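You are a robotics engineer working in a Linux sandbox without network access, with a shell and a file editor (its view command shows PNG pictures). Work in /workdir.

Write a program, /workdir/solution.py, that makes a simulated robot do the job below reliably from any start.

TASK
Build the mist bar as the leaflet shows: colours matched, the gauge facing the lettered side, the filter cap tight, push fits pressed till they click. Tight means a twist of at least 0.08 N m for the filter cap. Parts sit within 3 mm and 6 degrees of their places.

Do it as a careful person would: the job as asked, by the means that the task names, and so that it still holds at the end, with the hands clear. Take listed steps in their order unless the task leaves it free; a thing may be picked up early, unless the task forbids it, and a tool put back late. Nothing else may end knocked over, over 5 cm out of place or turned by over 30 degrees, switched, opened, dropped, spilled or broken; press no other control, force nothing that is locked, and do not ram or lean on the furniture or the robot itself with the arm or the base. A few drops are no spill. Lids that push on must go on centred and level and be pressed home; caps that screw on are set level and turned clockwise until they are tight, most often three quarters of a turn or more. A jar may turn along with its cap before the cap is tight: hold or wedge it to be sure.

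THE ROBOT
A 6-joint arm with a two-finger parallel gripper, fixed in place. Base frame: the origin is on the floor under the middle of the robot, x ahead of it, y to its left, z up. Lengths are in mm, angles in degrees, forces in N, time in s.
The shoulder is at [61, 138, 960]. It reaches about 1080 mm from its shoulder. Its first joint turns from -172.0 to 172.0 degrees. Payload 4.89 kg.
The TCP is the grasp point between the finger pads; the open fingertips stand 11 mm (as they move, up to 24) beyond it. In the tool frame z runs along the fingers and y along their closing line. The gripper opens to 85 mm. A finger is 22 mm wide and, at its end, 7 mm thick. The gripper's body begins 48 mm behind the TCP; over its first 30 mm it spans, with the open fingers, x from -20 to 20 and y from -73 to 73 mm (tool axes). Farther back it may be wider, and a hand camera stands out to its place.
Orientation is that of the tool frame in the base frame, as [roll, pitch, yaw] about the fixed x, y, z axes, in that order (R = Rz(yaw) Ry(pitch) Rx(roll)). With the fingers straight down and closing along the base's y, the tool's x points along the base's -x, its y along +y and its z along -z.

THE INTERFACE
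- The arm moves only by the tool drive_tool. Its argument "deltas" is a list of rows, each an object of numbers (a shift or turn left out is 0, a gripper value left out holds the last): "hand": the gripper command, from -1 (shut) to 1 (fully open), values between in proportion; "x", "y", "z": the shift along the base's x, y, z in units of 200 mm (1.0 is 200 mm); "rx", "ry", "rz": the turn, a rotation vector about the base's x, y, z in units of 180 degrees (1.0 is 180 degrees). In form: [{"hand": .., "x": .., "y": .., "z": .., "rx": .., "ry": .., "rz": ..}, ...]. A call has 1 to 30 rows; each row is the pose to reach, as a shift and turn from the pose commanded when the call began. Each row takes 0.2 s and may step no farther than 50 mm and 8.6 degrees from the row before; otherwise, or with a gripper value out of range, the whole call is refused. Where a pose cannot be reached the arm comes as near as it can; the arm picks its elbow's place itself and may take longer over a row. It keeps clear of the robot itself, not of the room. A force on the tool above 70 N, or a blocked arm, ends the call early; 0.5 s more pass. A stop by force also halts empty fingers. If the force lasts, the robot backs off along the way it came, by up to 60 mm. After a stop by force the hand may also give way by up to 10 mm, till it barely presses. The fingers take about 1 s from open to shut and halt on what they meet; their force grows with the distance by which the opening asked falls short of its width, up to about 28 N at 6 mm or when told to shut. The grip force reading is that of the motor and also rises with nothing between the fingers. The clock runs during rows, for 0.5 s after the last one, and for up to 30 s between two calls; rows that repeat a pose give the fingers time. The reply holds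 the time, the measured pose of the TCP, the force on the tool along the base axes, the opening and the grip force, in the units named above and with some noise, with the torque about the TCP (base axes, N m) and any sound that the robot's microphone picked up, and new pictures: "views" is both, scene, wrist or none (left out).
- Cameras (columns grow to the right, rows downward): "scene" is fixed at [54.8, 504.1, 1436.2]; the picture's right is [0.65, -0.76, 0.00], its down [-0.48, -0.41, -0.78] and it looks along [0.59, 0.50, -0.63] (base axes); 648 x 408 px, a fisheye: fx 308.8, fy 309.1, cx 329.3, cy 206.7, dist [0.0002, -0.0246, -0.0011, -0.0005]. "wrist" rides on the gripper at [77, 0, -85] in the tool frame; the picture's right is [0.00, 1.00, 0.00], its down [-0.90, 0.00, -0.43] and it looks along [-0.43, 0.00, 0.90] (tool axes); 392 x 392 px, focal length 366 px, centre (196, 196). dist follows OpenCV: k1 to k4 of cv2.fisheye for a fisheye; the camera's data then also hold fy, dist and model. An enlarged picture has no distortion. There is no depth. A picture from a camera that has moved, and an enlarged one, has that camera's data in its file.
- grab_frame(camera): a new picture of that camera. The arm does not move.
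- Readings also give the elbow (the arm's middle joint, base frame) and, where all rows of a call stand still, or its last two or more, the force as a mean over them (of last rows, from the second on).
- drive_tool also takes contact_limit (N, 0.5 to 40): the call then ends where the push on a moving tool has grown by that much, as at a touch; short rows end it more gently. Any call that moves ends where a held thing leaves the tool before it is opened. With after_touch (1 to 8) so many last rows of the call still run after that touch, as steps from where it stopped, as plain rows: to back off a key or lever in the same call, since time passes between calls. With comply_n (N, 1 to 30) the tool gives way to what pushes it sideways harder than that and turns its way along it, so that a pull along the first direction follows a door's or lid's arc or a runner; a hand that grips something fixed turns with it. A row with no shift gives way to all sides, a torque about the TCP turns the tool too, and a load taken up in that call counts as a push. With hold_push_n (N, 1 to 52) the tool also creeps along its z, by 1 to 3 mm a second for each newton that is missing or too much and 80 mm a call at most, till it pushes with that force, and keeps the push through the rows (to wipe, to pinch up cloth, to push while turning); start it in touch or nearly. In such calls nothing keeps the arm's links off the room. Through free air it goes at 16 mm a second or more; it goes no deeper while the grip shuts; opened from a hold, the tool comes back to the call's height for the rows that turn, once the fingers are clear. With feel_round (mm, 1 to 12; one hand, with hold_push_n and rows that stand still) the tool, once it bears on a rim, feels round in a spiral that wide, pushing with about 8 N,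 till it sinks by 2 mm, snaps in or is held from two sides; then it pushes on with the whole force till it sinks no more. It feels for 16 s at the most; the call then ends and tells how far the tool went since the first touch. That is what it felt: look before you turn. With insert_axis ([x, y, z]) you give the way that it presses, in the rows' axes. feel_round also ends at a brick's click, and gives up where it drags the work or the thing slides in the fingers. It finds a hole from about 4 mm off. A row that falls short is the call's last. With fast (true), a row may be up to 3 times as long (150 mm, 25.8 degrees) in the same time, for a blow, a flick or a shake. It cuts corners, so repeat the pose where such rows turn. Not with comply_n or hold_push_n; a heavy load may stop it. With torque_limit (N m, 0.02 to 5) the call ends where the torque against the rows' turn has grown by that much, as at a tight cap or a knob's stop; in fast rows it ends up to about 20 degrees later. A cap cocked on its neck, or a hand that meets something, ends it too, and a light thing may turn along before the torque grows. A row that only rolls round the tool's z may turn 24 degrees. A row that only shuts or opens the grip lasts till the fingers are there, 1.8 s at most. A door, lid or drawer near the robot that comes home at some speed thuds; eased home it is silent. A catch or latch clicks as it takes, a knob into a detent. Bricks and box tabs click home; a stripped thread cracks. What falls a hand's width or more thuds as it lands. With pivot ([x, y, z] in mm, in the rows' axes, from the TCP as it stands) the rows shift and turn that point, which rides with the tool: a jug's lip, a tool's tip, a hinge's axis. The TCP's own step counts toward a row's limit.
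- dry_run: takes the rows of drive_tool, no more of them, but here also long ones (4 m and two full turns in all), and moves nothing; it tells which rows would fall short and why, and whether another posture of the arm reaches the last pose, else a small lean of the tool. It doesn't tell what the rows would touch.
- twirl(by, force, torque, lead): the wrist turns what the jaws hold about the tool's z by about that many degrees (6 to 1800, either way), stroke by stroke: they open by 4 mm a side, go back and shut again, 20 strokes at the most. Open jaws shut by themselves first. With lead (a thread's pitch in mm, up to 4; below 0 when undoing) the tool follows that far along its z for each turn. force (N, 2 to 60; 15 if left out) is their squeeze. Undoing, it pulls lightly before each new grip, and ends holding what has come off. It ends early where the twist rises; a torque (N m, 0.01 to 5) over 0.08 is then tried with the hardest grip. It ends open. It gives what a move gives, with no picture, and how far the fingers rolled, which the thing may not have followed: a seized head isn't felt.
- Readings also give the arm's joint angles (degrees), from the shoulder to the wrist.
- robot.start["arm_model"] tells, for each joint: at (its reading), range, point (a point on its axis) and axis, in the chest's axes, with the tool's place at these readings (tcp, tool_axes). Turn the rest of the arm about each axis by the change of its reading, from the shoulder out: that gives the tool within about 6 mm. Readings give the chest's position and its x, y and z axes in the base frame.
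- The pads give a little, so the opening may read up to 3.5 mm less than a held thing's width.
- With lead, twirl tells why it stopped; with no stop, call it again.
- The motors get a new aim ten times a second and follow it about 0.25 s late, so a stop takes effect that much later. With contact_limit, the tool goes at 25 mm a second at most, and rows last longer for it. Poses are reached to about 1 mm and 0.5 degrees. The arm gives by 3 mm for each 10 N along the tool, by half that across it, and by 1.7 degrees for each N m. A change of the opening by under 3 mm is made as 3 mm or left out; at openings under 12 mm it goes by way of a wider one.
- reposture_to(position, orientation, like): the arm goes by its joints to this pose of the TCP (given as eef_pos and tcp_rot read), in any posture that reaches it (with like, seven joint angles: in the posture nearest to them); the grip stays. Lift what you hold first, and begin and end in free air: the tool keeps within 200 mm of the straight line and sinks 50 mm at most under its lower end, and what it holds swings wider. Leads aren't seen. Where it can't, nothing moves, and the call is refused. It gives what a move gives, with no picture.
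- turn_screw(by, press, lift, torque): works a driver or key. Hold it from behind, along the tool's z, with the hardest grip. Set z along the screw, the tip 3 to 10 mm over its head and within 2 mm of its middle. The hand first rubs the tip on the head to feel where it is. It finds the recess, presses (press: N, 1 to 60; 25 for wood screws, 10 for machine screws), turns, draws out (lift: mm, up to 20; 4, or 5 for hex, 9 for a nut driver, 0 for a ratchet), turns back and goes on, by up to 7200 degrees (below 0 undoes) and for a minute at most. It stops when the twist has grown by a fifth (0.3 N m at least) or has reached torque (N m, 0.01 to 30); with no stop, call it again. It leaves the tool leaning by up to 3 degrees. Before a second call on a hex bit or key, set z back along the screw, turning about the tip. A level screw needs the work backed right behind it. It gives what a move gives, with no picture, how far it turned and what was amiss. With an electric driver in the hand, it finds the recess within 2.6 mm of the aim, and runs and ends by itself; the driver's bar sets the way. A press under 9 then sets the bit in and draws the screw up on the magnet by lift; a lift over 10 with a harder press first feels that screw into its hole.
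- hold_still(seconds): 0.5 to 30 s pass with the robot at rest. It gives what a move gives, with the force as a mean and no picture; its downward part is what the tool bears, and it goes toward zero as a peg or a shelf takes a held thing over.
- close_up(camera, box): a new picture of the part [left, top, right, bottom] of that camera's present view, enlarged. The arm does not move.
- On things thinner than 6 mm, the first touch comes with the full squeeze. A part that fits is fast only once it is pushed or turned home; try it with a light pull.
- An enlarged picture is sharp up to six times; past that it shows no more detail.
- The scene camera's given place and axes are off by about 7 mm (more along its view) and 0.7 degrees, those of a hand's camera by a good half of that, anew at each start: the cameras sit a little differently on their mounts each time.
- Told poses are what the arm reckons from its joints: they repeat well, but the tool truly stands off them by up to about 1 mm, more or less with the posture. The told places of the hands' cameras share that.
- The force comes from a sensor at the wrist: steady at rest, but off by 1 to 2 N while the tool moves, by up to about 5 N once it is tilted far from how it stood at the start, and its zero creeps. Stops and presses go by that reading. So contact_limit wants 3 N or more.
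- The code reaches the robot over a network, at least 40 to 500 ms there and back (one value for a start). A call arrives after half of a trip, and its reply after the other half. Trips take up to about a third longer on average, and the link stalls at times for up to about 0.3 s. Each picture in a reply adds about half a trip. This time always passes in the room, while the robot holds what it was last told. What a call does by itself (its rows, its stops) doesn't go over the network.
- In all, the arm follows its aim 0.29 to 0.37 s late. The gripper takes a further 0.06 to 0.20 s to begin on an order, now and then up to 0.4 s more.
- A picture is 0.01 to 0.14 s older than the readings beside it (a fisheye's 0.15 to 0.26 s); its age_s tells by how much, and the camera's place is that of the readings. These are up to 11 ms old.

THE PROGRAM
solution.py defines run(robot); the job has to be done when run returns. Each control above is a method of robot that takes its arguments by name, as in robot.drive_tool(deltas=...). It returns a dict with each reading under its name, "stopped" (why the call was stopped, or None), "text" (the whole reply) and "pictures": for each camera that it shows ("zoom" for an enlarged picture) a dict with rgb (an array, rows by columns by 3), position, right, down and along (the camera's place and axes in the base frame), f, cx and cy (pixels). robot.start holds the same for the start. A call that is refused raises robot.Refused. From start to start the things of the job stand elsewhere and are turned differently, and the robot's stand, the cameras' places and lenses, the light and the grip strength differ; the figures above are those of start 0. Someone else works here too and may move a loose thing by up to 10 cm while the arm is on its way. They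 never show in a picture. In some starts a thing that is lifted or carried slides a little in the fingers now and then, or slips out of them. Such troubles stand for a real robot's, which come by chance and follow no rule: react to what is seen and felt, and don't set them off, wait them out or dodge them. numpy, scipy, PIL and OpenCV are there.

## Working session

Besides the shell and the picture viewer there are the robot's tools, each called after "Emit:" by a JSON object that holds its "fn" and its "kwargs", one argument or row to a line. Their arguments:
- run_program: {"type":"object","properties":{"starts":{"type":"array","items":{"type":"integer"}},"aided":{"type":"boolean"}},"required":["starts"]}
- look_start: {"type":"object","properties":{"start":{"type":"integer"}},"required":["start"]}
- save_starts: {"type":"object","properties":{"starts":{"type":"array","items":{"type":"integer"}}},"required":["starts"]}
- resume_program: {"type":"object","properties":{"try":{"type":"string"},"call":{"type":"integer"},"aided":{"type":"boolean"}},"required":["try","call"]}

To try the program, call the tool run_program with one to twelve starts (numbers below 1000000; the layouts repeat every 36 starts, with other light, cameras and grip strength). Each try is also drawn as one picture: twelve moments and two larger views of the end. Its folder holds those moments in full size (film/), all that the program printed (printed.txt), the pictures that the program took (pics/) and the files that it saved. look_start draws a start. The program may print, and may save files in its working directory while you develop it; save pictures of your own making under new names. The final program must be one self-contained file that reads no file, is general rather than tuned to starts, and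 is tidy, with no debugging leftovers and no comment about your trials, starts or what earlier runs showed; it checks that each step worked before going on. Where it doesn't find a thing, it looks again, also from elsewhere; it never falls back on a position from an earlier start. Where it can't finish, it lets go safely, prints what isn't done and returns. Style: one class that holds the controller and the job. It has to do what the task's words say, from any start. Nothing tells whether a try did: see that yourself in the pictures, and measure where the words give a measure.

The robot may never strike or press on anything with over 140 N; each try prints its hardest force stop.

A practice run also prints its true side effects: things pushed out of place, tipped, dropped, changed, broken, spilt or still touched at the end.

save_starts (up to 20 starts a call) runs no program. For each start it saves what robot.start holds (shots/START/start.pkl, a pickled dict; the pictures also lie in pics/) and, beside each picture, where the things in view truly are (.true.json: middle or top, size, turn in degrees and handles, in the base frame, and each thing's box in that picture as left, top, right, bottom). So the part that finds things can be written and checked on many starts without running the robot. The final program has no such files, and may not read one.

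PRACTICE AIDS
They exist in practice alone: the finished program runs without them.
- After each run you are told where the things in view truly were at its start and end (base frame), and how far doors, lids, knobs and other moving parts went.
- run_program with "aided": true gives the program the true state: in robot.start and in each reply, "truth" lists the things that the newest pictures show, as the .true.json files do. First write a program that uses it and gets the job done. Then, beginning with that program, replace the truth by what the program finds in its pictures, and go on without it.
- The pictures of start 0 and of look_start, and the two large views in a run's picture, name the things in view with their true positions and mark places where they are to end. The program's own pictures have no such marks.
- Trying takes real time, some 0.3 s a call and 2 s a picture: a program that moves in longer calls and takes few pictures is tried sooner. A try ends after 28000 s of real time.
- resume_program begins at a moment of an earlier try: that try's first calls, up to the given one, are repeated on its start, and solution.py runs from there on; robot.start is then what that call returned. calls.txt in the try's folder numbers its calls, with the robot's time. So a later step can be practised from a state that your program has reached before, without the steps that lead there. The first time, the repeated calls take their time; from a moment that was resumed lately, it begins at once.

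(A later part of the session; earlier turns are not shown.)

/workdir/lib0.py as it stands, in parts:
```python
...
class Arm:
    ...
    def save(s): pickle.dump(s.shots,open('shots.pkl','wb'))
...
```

View /workdir/runs/046_start3133/film.png

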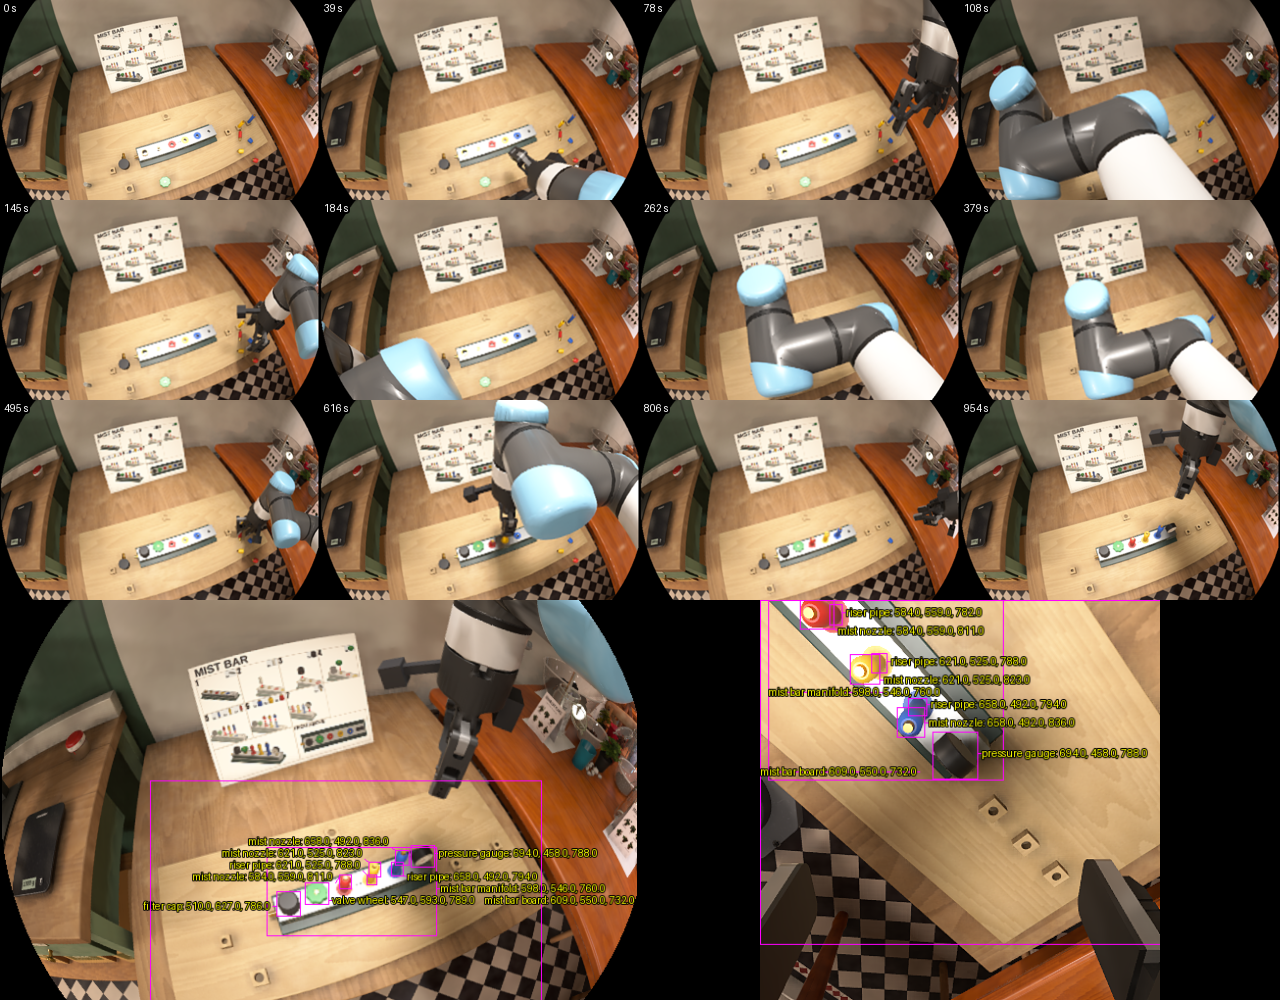

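```bash
cd /workdir && python - <<'E'
from PIL import Image, ImageDraw
import glob
ds=sorted(glob.glob('runs/046_*'))
tiles=[]
for d in ds:
    f=sorted(glob.glob(d+'/film/11_*.png'))[0]
    im=Image.open(f).convert('RGB')
    print(d,im.size)
    w,h=im.size
    s=w/648
    c=im.crop((int(170*s),int(170*s),int(540*s),int(390*s))).resize((666,396),Image.LANCZOS)
    ImageDraw.Draw(c).text((5,5),d[-4:],fill=(255,255,0))
    tiles.append(c)
M=Image.new('RGB',(666*3,396*4))
for i,t in enumerate(tiles): M.paste(t,((i%3)*666,(i//3)*396))
M.save('tmp/ends046.png')
E
for d in runs/046_*; do echo "$d $(awk '{print $4}' $d/calls.txt | sort | uniq -c | tr '\n' ' ')"; done; sed -n 1276,1669p solution.py
```

```text
runs/046_start3133 (640, 400)
runs/046_start3134 (640, 400)
runs/046_start3135 (640, 400)
runs/046_start3136 (640, 400)
runs/046_start3137 (640, 400)
runs/046_start3138 (640, 400)
runs/046_start3139 (640, 400)
runs/046_start3140 (640, 400)
runs/046_start3141 (640, 400)
runs/046_start3142 (640, 400)
runs/046_start3133      73 close_up     312 drive_tool      22 grab_frame       2 twirl 
runs/046_start3134      75 close_up     323 drive_tool      21 grab_frame       2 twirl 
runs/046_start3135      80 close_up     338 drive_tool      22 grab_frame       2 twirl 
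runs/046_start3136      80 close_up     337 drive_tool      23 grab_frame       2 twirl 
runs/046_start3137      79 close_up     337 drive_tool      24 grab_frame       2 twirl 
runs/046_start3138      77 close_up     325 drive_tool      22 grab_frame       2 twirl 
runs/046_start3139      78 close_up     340 drive_tool      23 grab_frame       2 twirl 
runs/046_start3140      71 close_up     288 drive_tool      21 grab_frame       2 twirl 
runs/046_start3141      77 close_up     323 drive_tool      21 grab_frame       2 twirl 
runs/046_start3142      76 close_up     336 drive_tool      23 grab_frame       2 twirl 
    # ------------------------------------------------------------ handling

    def plan(self, part, mishaps):
        """The part's next move.  After mishaps the choice of grasp is varied."""
        return plan_move(part, self.loose[part.name], self.manifold @ part.seat, self.board, self.things([part.name]),
                         self.sockets, lambda count: self.dice.uniform(0, 0.7 * mishaps, count))

    def clear_of(self, thing, T, tool, margin):
        """The tool pose, raised till the hand is above the thing."""
        lowest = apply(tool, hand_points(self.opening))[:, 2].min()
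        return raised(tool, max(apply(T, thing.points)[:, 2].max() + margin - lowest, 20))

    def has_room(self, tool):
        return reachable(tool) and headroom(self.land(), 'exact', tool, hand_points(self.held.width)) > -1

    def force(self):
        return np.array(self.reply['contact_force']) - self.zero

    def tare(self):
        self.drive([self.tool()] * 3)
        self.zero = np.array(self.reply['contact_force'])

    def lower(self, goal, tries=1):
        """Goes down to the goal or to a touch, and tells how far above the goal it ended."""
        for _ in range(tries):
            before = self.tool()[2, 3]
            if self.move(goal, 5, contact_limit=4) or not goal[2, 3] + 1 < self.tool()[2, 3] < before - 1.5:
                break
        return self.tool()[2, 3] - goal[2, 3]

    def holding(self):
        return self.reply['finger_gap'] > 4 and 'left the tool' not in (self.reply['stopped'] or '')

    def gripping(self):
        """Are the fingers as far apart as the grasp has them?"""
        return self.holding() and -4.5 < self.reply['finger_gap'] - self.held.width < 3

    def lift(self, pulls=(4, 7)):
        """Draws the held part up with growing pulls.  False if it is stuck or has left the fingers."""
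        lifted = raised(self.tool(), 32)
        for pull in pulls:
            if self.holding():
                self.move(lifted, 5, contact_limit=pull)
                if not self.reply['stopped']:
                    return True
        return False

    def let_go(self, opening):
        """Opens the fingers and draws them up clear of the part.  Tells where the part was last."""
        thing, T = self.held.shape, self.tool() @ self.held.pose
        self.held = None
        self.set_opening(opening)
        self.move(self.clear_of(thing, T, self.tool(), 12), 12)
        return apply(T, thing.centre)

    def sits_right(self, part, T):
        seat, centre = self.manifold @ part.seat, part.shape.centre
        askew = length(rotation_between(seat, T)) if part.shape is GAUGE else angle(T[:3, 2], UP)
        return askew < 5 and length(apply(T, centre) - apply(seat, centre)) < 3

    def pick(self, part, plan, standard):
        """Checks from close above that the part is still there, grips it and lifts it, unless it is stuck.

        A part that sits right is only tried with a light pull.
        """
        T, self.opening = self.loose[part.name], plan.start.opening
        goal = plan.start.pose @ plan.grasp.pose
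        self.travel(self.clear_of(part.shape, T, goal, 10))
        centre = apply(T, part.shape.centre)
        view = self.picture(centre, part.shape.radius + 15)
        del self.loose[part.name]
        found = fit([view], part.shape, T, (2, 2, 0.1, 0.1, 0.1, 5), (4, 3, 2, 1.5, 1, 0.7), self.land())
        if found.quality < standard or length(apply(found.pose, part.shape.centre) - centre) > 6:
            return False
        goal = found.pose @ inverse(T) @ goal
        self.move(self.clear_of(part.shape, found.pose, goal, 8))
        short = self.lower(goal, 3)
        if self.reply['stopped']:
            self.move(raised(self.tool(), 1.0))
        self.held = Record(shape=part.shape, width=plan.grasp.width,
                           pose=inverse(self.tool()) @ goal @ inverse(plan.grasp.pose))
        if short < 2.5:
            self.set_opening(0)
            if self.gripping():
                if self.lift() or not self.sits_right(part, T) and self.lift((12, 18, 7)):
                    return True
                if self.holding():
                    self.lower(goal)
                    self.loose[part.name] = found.pose
        self.let_go(plan.start.opening)
        return False

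    def unhidden(self, tool):
        """The tool pose, raised till nothing on the bench hides the held part from the camera."""
        skin = apply(self.held.pose, self.held.shape.skin[::19])
        while out_of_sight(self.land(), apply(tool, skin), (tool @ CAMERA)[:3, 3]).any():
            tool = raised(tool, 8)
        return tool

    def measure_held(self):
        """Corrects the part's pose in the fingers where it has slid or swung.  False if it must be gripped anew."""
        tool, thing, known = self.tool(), self.held.shape, self.held.pose
        view = self.picture(apply(tool @ known, thing.centre), thing.radius + 14)
        view.camera = inverse(tool) @ view.camera
        pads = shift(z=fingertip(self.held.width) - 8)

        def swung(by):
            return pads @ turn(y=by) @ inverse(pads) @ known

        def merit(found):
            slid, turned = length((found.pose - known)[:3, 3]), abs(rotation_between(known, found.pose)[1])
            return found.quality - min(0.035 * slid, 0.13) - 0.03 * max(turned - 1.5, 0)

        leeway, reaches = (1.5, 0.5, 1.5, 1, 3, 1), (4, 3, 2, 1.5, 1, 0.7, 0.5)
        fits = [fit([view], thing, known, (0.3, 0.5, 0.3, 1, 0.5, 1), reaches[3:]),
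                fit([view], thing, known, leeway, reaches)]
        fits += [fit([view], thing, shift(x, 0, z) @ swung(by), leeway, reaches[2:]) for x, z, by in SLIDES]
        near, best = max(fits, key=merit), max(fits, key=lambda found: found.quality)
        if best.quality < 0.55:
            far = max((fit([view], thing, swung(by) @ shift(z=slid), (2.5, 0.5, 2.5, 1, 6, 1), reaches)
                       for by in range(-45, 46, 15) for slid in range(-24, 25, 6)), key=lambda found: found.quality)
            if far.quality > best.quality + 0.25 and far.quality * far.shown > 1.4 * best.quality * best.shown:
                self.held.pose = far.pose
                return False
        if near.quality > 0.35:
            self.held.pose = near.pose
        return near.quality > 0.35

    def aim(self, part, place, beyond):
        """Carries the part over its place on the manifold and measures both.  Gives the tool pose that joins them.

        The camera judges depth least well: it is only partly believed, and the aim can be set `beyond` the place.
        """
        mouth = part.entry - part.short
        for _ in range(3):
            expected = self.manifold @ place @ inverse(self.held.pose)
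            self.travel(self.unhidden(raised(expected, mouth + 12)))
            if not (self.gripping() and self.measure_held()):
                return None
            self.move(raised(expected, mouth + 12), 5, contact_limit=6)
            if not self.track_manifold([self.wide_view()]) and self.find_manifold():
                continue
            goal, foot = self.manifold @ place @ inverse(self.held.pose), self.held.pose[:3, 3]
            sight = unit(goal[:3, :3] @ (foot - CAMERA[:3, 3]))
            doubt = 0.6 * np.clip((apply(goal, foot) - apply(expected, foot)) @ sight, -2, 2)
            goal[:3, 3] += beyond * unit(np.cross(goal[:3, 1], UP)) - doubt * sight
            if not self.has_room(goal):
                return None
            if length(rotation_between(self.tool(), goal)) < 6 and length((self.tool() - goal)[:2, 3]) < 6:
                self.move(raised(goal, mouth + 3), 5, contact_limit=6)
                return goal if self.holding() else None
        return None

    def nudge(self, down):
        """One short step down, giving way to what pushes sideways."""
        side = np.clip(0.1 * self.force()[:2], -0.8, 0.8)
        self.drive([shift(*side, -down) @ self.tool()] * 3)

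    def ease_in(self, goal, push):
        """Steps down till the goal is reached, the push is, or a click is heard.  Tells how far is left."""
        for _ in range(24):
            left = self.tool()[2, 3] - goal[2, 3]
            if self.clicked or left < 0.3 or self.force()[2] > push or not self.holding():
                break
            self.nudge(min(left + 0.3, 2.0))
        return left

    def ease_off(self):
        for _ in range(6):
            if self.force()[2] > 3:
                self.nudge(-0.3 * self.force()[2])

    def insert(self, part, goal, press):
        """Feels the part into its seat, and with `press` pushes it till it clicks.  False if that fails."""
        self.tare()
        self.clicked = False
        self.lower(goal)
        left = self.ease_in(goal, 8 if press else 6)
        if ENTERED < left < part.entry - part.short + 4 and self.holding() and not self.clicked:
            self.drive([self.tool()] * 2, hold_push_n=10 if press else 6, feel_round=4, insert_axis=[0, 0, -1])
            left = self.ease_in(goal, 16 if press else 6)
        if press and left < ENTERED:
            self.ease_in(raised(goal, -5), 34)
        self.ease_off()
        return self.clicked if press else left < 3

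    def fit_in(self, part, plan):
        """Puts the held part into its place on the manifold.  If it won't go, it is drawn out and aimed anew."""
        place = inverse(self.manifold) @ plan.end.pose
        for beyond in (0, 1.3, -1.3):
            goal = self.aim(part, place, beyond)
            if goal is None:
                break
            if self.insert(part, goal if plan.final else raised(goal, 2.5), plan.final and part.joint == 'push'):
                return True
            if not (self.holding() and self.move(raised(self.tool(), part.entry + 5), 5, contact_limit=8)):
                return self.holding()
        return False

    def lay_down(self, place, grasp):
        """Sets the held part down at a place on the bench.  False if it has slid or left the fingers on the way."""
        self.travel(raised(place @ grasp.pose, 25))
        if not (self.gripping() and self.measure_held()):
            return False
        goal = place @ inverse(self.held.pose)
        goal = goal if self.has_room(goal) else place @ grasp.pose
        self.move(raised(goal, 18), 6)
        self.lower(raised(goal, -3), 2)
        return self.holding()

    def set_aside(self):
        """Lowers the held part onto a free place of the board, as flat as the hand allows, unless it is stuck."""
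        if not self.lift():
            return
        land, thing = self.land(), self.held.shape
        spot = free_spots(land, self.tool()[:3, 3])[0]
        tools = np.array([turn(z=yaw) @ turn(y=lean) @ DOWN for yaw in range(0, 360, 30) for lean in range(-50, 51, 5)])
        centres = apply(tools @ self.held.pose, thing.centre[None])[:, 0]
        heights = centres[:, 2] - apply(tools @ self.held.pose, thing.points[::5])[..., 2].min(1)
        tools[:, :3, 3] = spot + heights[:, None] * UP - centres
        hand = hand_points(min(self.held.width + 16, FULL_GAP))[::3]
        cramped = np.maximum(2 - np.minimum(headroom(land, 'near', tools, hand), arm_headroom(land, tools)), 0)
        cost = (heights + 3 * cramped + angle(tools[:, :3, 2], -UP) / 10 + 1000 * ~reachable(tools)
                + abs(np.nan_to_num(arm(tools)[0][:, 5])) / 60)
        goal = tools[cost.argmin()]
        self.travel(raised(goal, 35 + cramped[cost.argmin()]), 40)
        if self.holding():
            self.lower(raised(goal, -15), 3)

    def rake(self, part):
        """Draws a part toward open space under the tips of the shut fingers."""
        stroke = rake_stroke(part, self.loose[part.name], self.land([part.name]))
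        if stroke is None:
            return
        first, last = stroke
        self.set_opening(0)
        self.travel(raised(first, 15))
        height = self.lower(raised(first, -4), 2) - 4
        if abs(height) < 3:
            self.move(raised(last, height), 3, contact_limit=10)
        self.move(raised(self.tool(), 25), 5)

    def tighten(self):
        """Takes the cap from straight above and turns it till the twist rises."""
        top = self.manifold @ shift(FILTER_X, 0, 13 + fingertip(36))
        tools = np.array([top @ turn(z=spin) @ DOWN for spin in range(0, 360, 15)])
        tools = tools[reachable(tools)]
        if not len(tools):
            return False
        goal, self.opening = tools[abs(arm(tools)[0][:, 5]).argmin()], 52.0
        self.travel(raised(goal, 35))
        tight = False
        if self.lower(goal, 3) < 3:
            self.set_opening(0)
            tight = self.reply['finger_gap'] > 30 and any(
                'rose to the torque' in self.note(self.robot.twirl(by=720, force=20, torque=0.2, lead=2))['text']
                for _ in range(5))
        self.set_opening(56)
        self.move(raised(self.tool(), 40), 12)
        return tight

    def straighten(self, part, T):
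        """Squeezes a part that leans on its seat between the flat pads, along its lean, and presses it down."""
        seats = lookalikes(part, self.manifold @ part.seat)
        tools = (seats[:, None] @ np.array([grasp.pose for grasp in part.grasps])).reshape(-1, 4, 4)
        within = terrain(self.board, self.things() + [(part.shape, T)])
        cost, openings = hand_cost(tools, part.grasps[0].width, self.land(), within)
        cost += np.resize([grasp.cost for grasp in part.grasps], len(cost)) - 30 * abs(tools[:, :2, 1] @ unit(T[:2, 2]))
        if np.isinf(cost.min()):
            return
        goal, opening = tools[cost.argmin()], openings[cost.argmin()]
        self.opening = opening
        self.travel(self.clear_of(part.shape, T, goal, 10))
        self.tare()
        if self.lower(goal, 3) < 2.5:
            self.set_opening(0)
            for _ in range(3):
                self.nudge(2.0)
            self.ease_off()
            self.set_opening(opening)
        self.move(self.clear_of(part.shape, T, self.tool(), 12), 12)

    def look_at_seat(self, part):
        """The part's pose, if it is seen on or just over its seat."""
        views, thing = self.look_at_manifold(apply(part.seat, part.shape.centre)), part.shape
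        seat, faced = self.manifold @ part.seat, thing is GAUGE
        starts = [raised(seat, z) @ turn(z=spin) for z in (0, 6) for spin in (range(-80, 90, 20) if faced else [0])]
        found = max((fit(views, thing, T, (1.5, 1.5, 3, 3, 3, 8), (4, 3, 2, 1.5, 1, 0.7), self.land()) for T in starts),
                    key=lambda found: found.quality)
        miss = apply(found.pose, thing.centre) - apply(seat, thing.centre)
        if found.quality < 0.35 or length(miss[:2]) > 3.5 or miss[2] < -2.5:
            return None
        return face_forward(found.pose, views) if faced else found.pose

    def confirm(self, part, fast):
        """Checks that the part sits right.  If it is at its seat, but not fast or askew, it counts as loose."""
        self.loose.pop(part.name, None)
        T = self.look_at_seat(part)
        for _ in range(3):
            if fast and part.rocks and T is not None and angle(T[:3, 2], UP) > 2.5:
                self.straighten(part, T)
                T = self.look_at_seat(part)
        if T is None:
            return False
        if fast and self.sits_right(part, T):
            self.mounted.append(part.name)
        else:
            self.loose[part.name] = T
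        return part.name in self.mounted

    # ------------------------------------------------------------ the job

    def put_away(self, part):
        """Moves a loose part to an open place of the board.  False if it wasn't gripped."""
        last, plan = apply(self.loose[part.name], part.shape.centre), self.plan(part, 0)
        gripped = plan is not None and self.pick(part, plan, 0.5)
        if gripped:
            self.set_aside()
            last = self.let_go(plan.grasp.width + 16)
        if part.name not in self.loose:
            self.search(part, last)
        return gripped

    def secure(self):
        """Moves round parts that lie on the very edge of the board, from where they could roll off the bench."""
        for part in PARTS.values():
            T = self.loose.get(part.name)
            if T is not None and part.step < 360 and abs(T[2, 2]) < 0.2:
                if -2 < (BOARD_HALF - abs(apply(inverse(self.board) @ T, part.shape.centre)[:2])).min() < 4:
                    self.put_away(part)

    def make_room(self, part):
        """Frees a part that no grasp can reach: a loose neighbour is taken away, or else the part is raked out."""
        skins = {name: apply(T, PARTS[name].shape.skin[::19]) for name, T in self.loose.items()}
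        own = skins.pop(part.name)
        neighbours = [PARTS[name] for name, skin in skins.items() if length(skin[:, None] - own).min() < 25]
        if not any(self.put_away(neighbour) for neighbour in neighbours):
            self.rake(part)

    def carry(self, part, plan):
        """Takes the held part to the plan's end, or else sets it aside.  Tells if it got there and where it is."""
        arrived = self.fit_in(part, plan) if plan.on_manifold else self.lay_down(plan.end.pose, plan.grasp)
        if arrived and not plan.final:
            self.loose[part.name] = plan.end.pose
        elif not arrived:
            self.set_aside()
        return arrived, self.let_go(plan.end.opening if arrived else plan.grasp.width + 16)

    def add(self, part):
        """Brings one part to its seat and makes it fast; after a mishap it looks for the part and tries again."""
        last, mishaps, self.clicked = None, 0, False
        for _ in range(14):
            lost = part.name not in self.loose
            if lost and not self.search(part, last):
                return False
            last, plan = apply(self.loose[part.name], part.shape.centre), self.plan(part, mishaps)
            if plan is None:
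                if lost:
                    self.make_room(part)
                del self.loose[part.name]
            if plan and self.pick(part, plan, 0.3 if lost else 0.5):
                placed, last = self.carry(part, plan)
                if placed and not plan.final:
                    continue
            else:
                placed = part.name in self.loose
            if length((last - apply(self.manifold, part.seat[:3, 3]))[:2]) < 40:
                fast = part.joint == 'drop' or placed and (self.tighten() if part.joint == 'screw' else self.clicked)
                if self.confirm(part, fast):
                    return True
            mishaps += 1
        return False

    def withdraw(self):
        """Sets down what may still be held and takes the hand away from the work."""
        if self.held is not None:
            self.set_aside()
            self.let_go(self.held.width + 16)
        self.move(raised(self.tool(), 100))

    def build(self):
        try:
            if self.get_bearings():
                self.secure()
                all(self.add(part) for part in PARTS.values())
        except self.robot.Refused as refusal:
            print('The robot refused:', refusal)
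        self.withdraw()
        left = [name for name in PARTS if name not in self.mounted]
        print('Not done: ' + ', '.join(left) if left else 'The mist bar is built.')


def run(robot):
    MistBarBuilder(robot).build()
```

View /workdir/tmp/ends046.png

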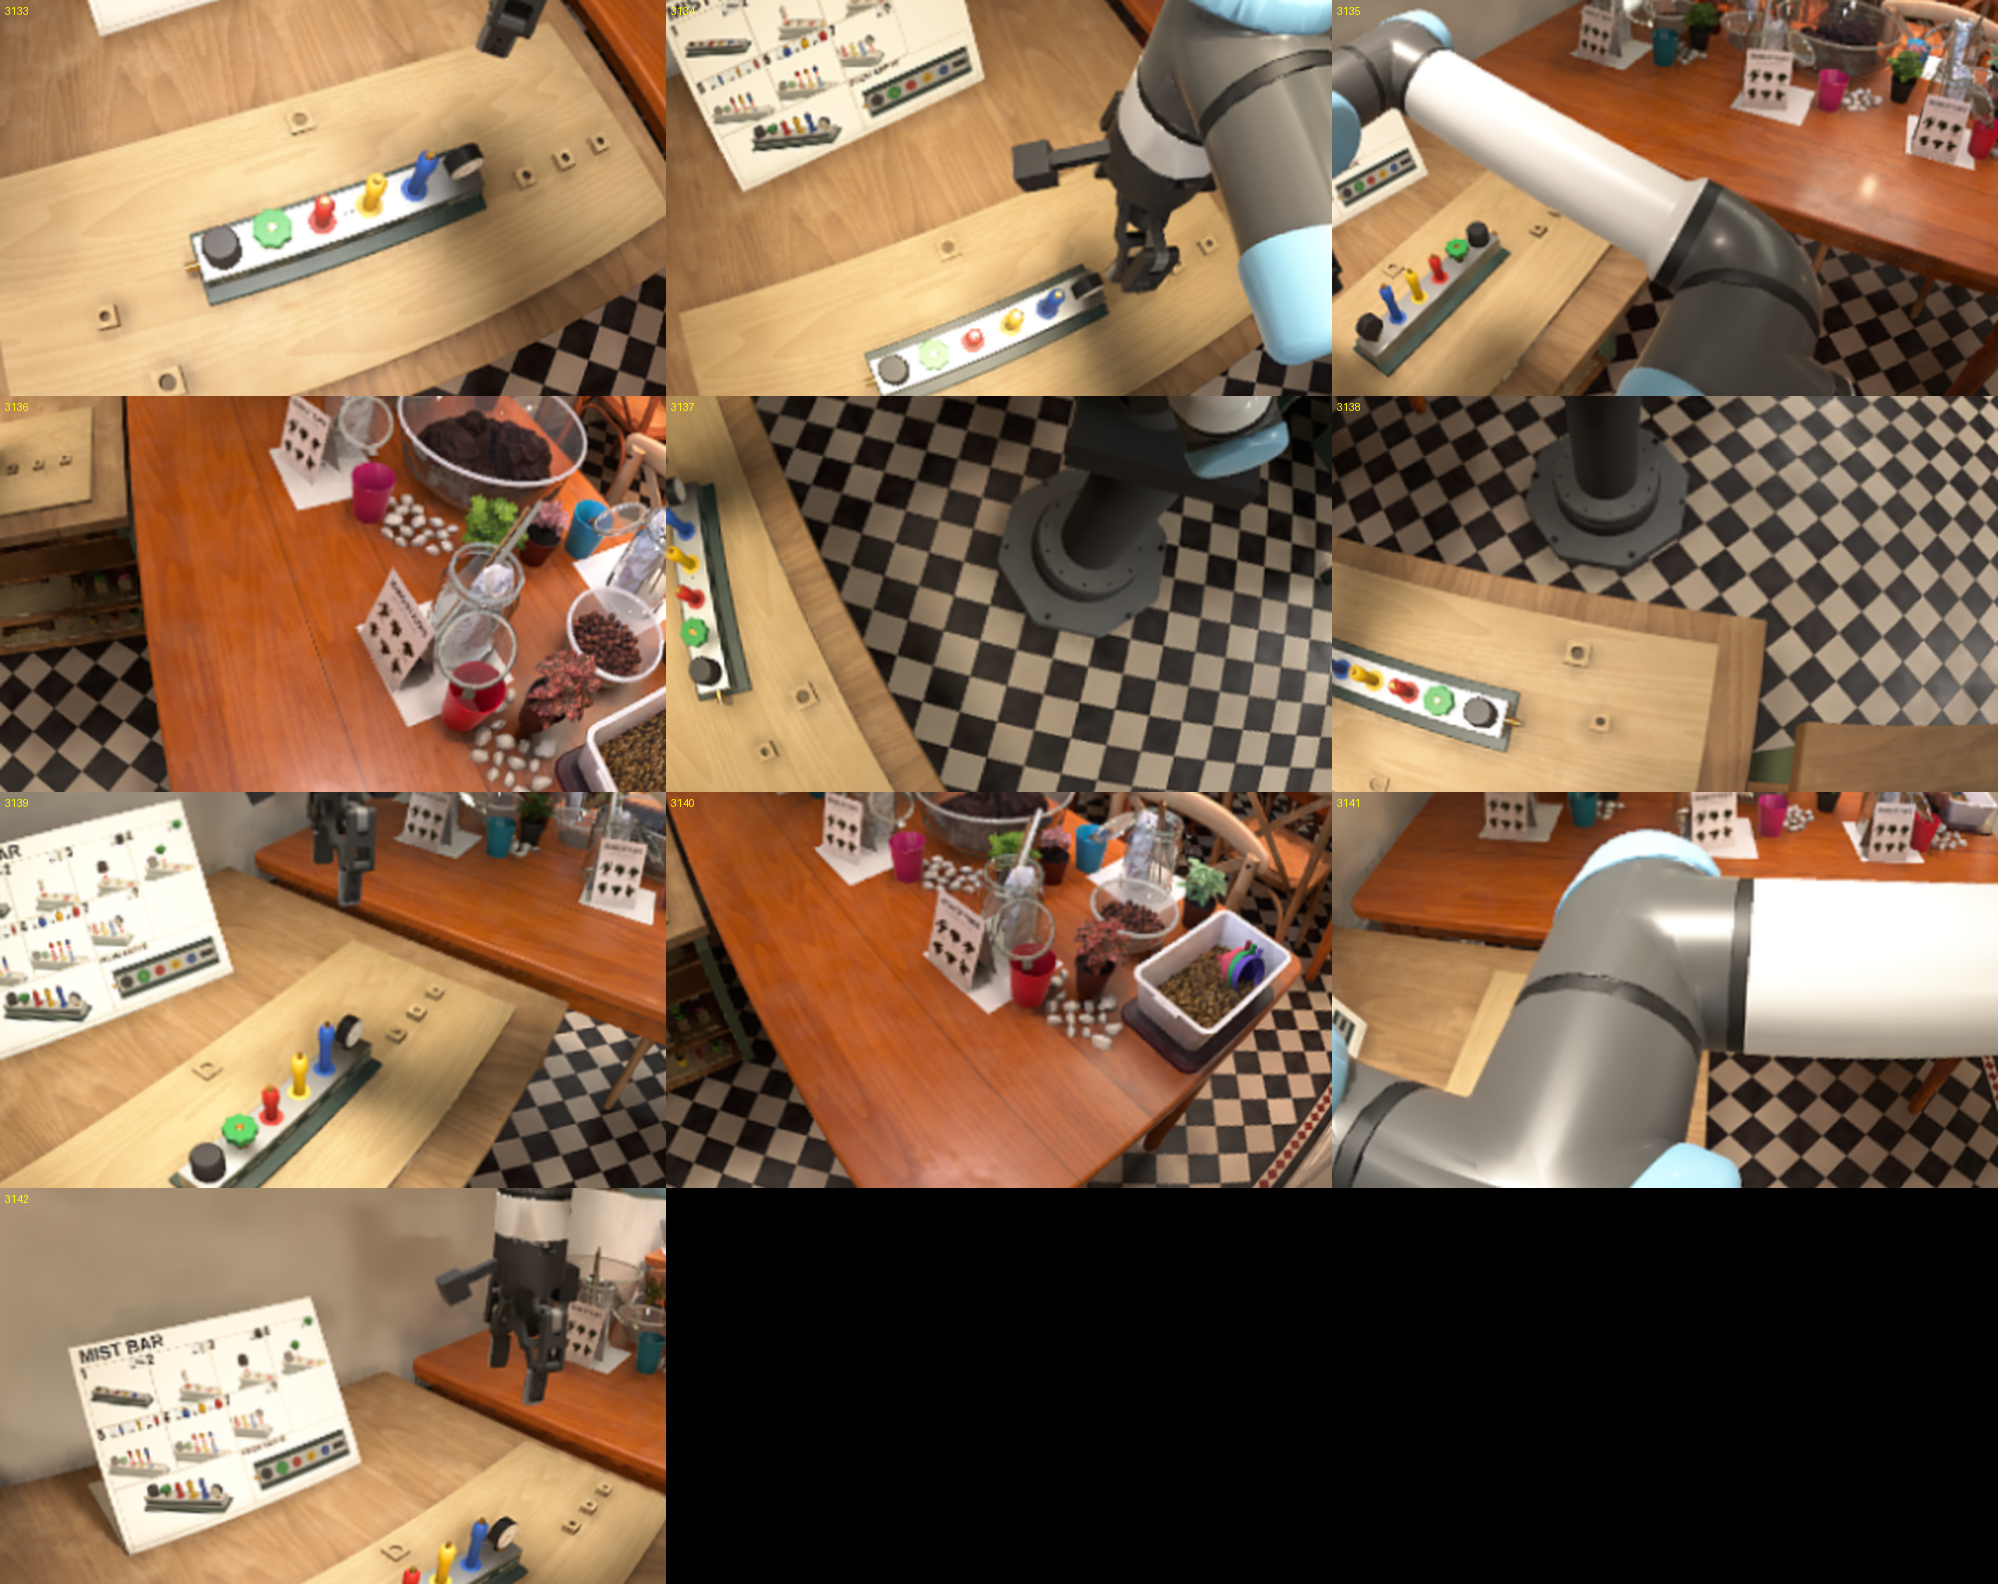

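```bash
cd /workdir && python - <<'E'
from PIL import Image, ImageDraw
import glob
ns=[3136,3137,3138,3140,3141,3142]
M=Image.new('RGB',(1160*2,400*3))
for i,n in enumerate(ns):
    d=f'runs/046_start{n}'
    im=Image.open(d+'/film.png').convert('RGB')
    raw=Image.open(sorted(glob.glob(d+'/film/11_*.png'))[0]).convert('RGB')
    t=im.crop((0,600,1160,1000)); t.paste(raw,(0,0))
    ImageDraw.Draw(t).text((5,5),str(n),fill=(255,255,0))
    M.paste(t,((i%2)*1160,(i//2)*400))
M.save('tmp/ends046b.png')
E
for d in runs/046_*; do echo "$d $(awk 'NF>4' $d/calls.txt | cut -c1-120 | head -5)"; done; ls runs/046_start3136/pics | head -5; cat runs/046_start3136/pics/$(ls runs/046_start3136/pics | grep json | tail -1) | cut -c1-600
```

```text
runs/046_start3133 
runs/046_start3134 
runs/046_start3135 
runs/046_start3136 
runs/046_start3137 
runs/046_start3138 
runs/046_start3139 
runs/046_start3140 
runs/046_start3141 
runs/046_start3142 
000_scene.json
000_scene.png
000_wrist.json
000_wrist.png
002_wrist.json
{"position": [764.6, 436.8, 1013.9], "right": [0.9968, -0.0805, -0.001], "down": [-0.0724, -0.9025, 0.4247], "along": [-0.0351, -0.4232, -0.9054], "f": 649.5, "cx": 191.4, "cy": 203.9, "age_s": 0.126}
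```

View /workdir/tmp/ends046b.png

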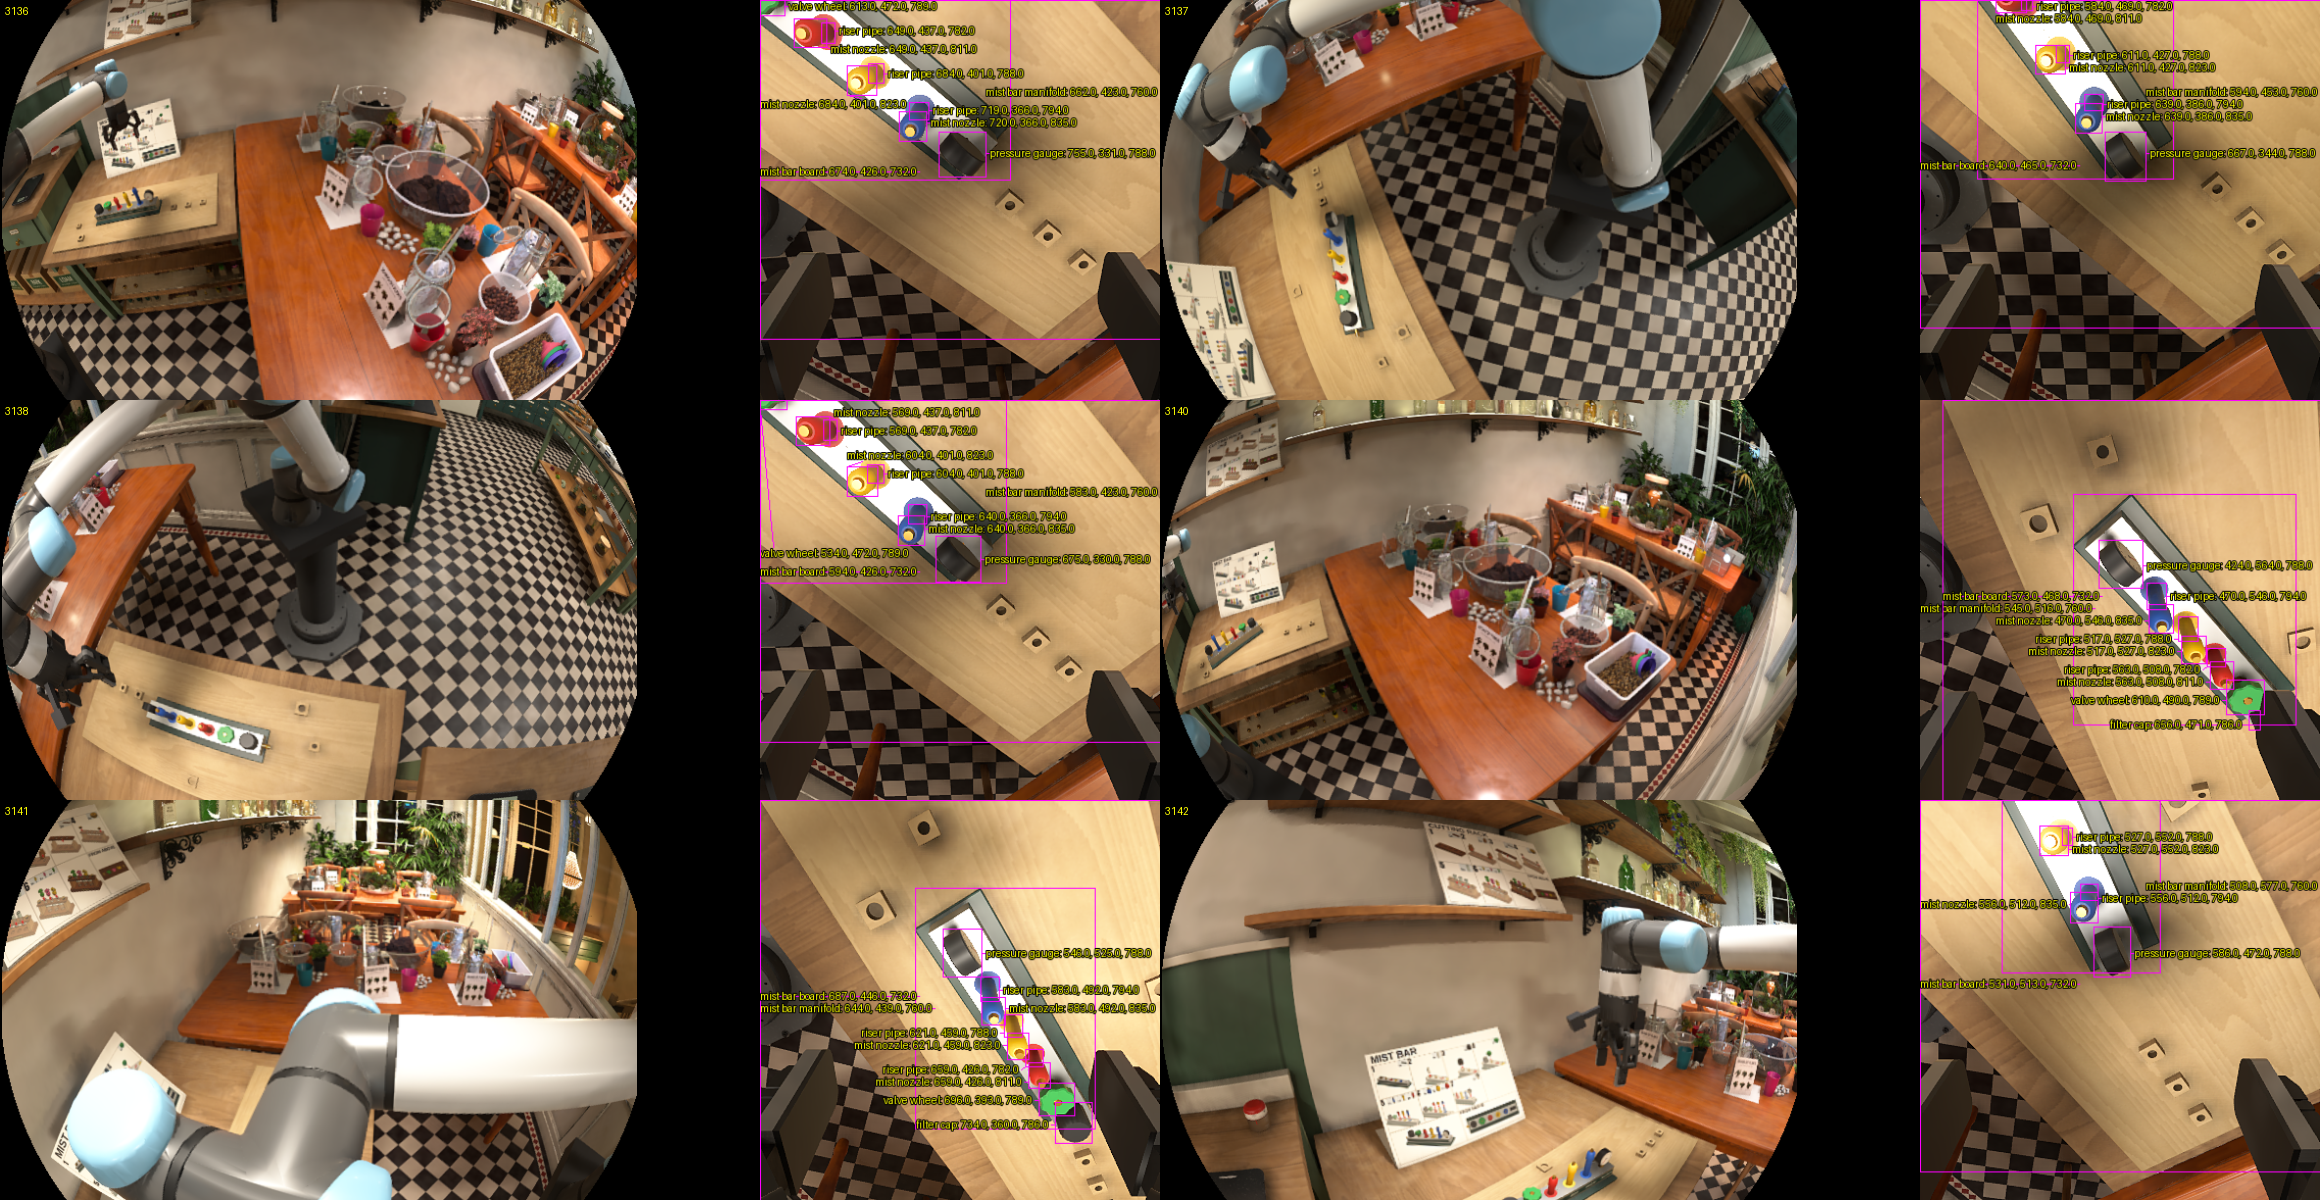

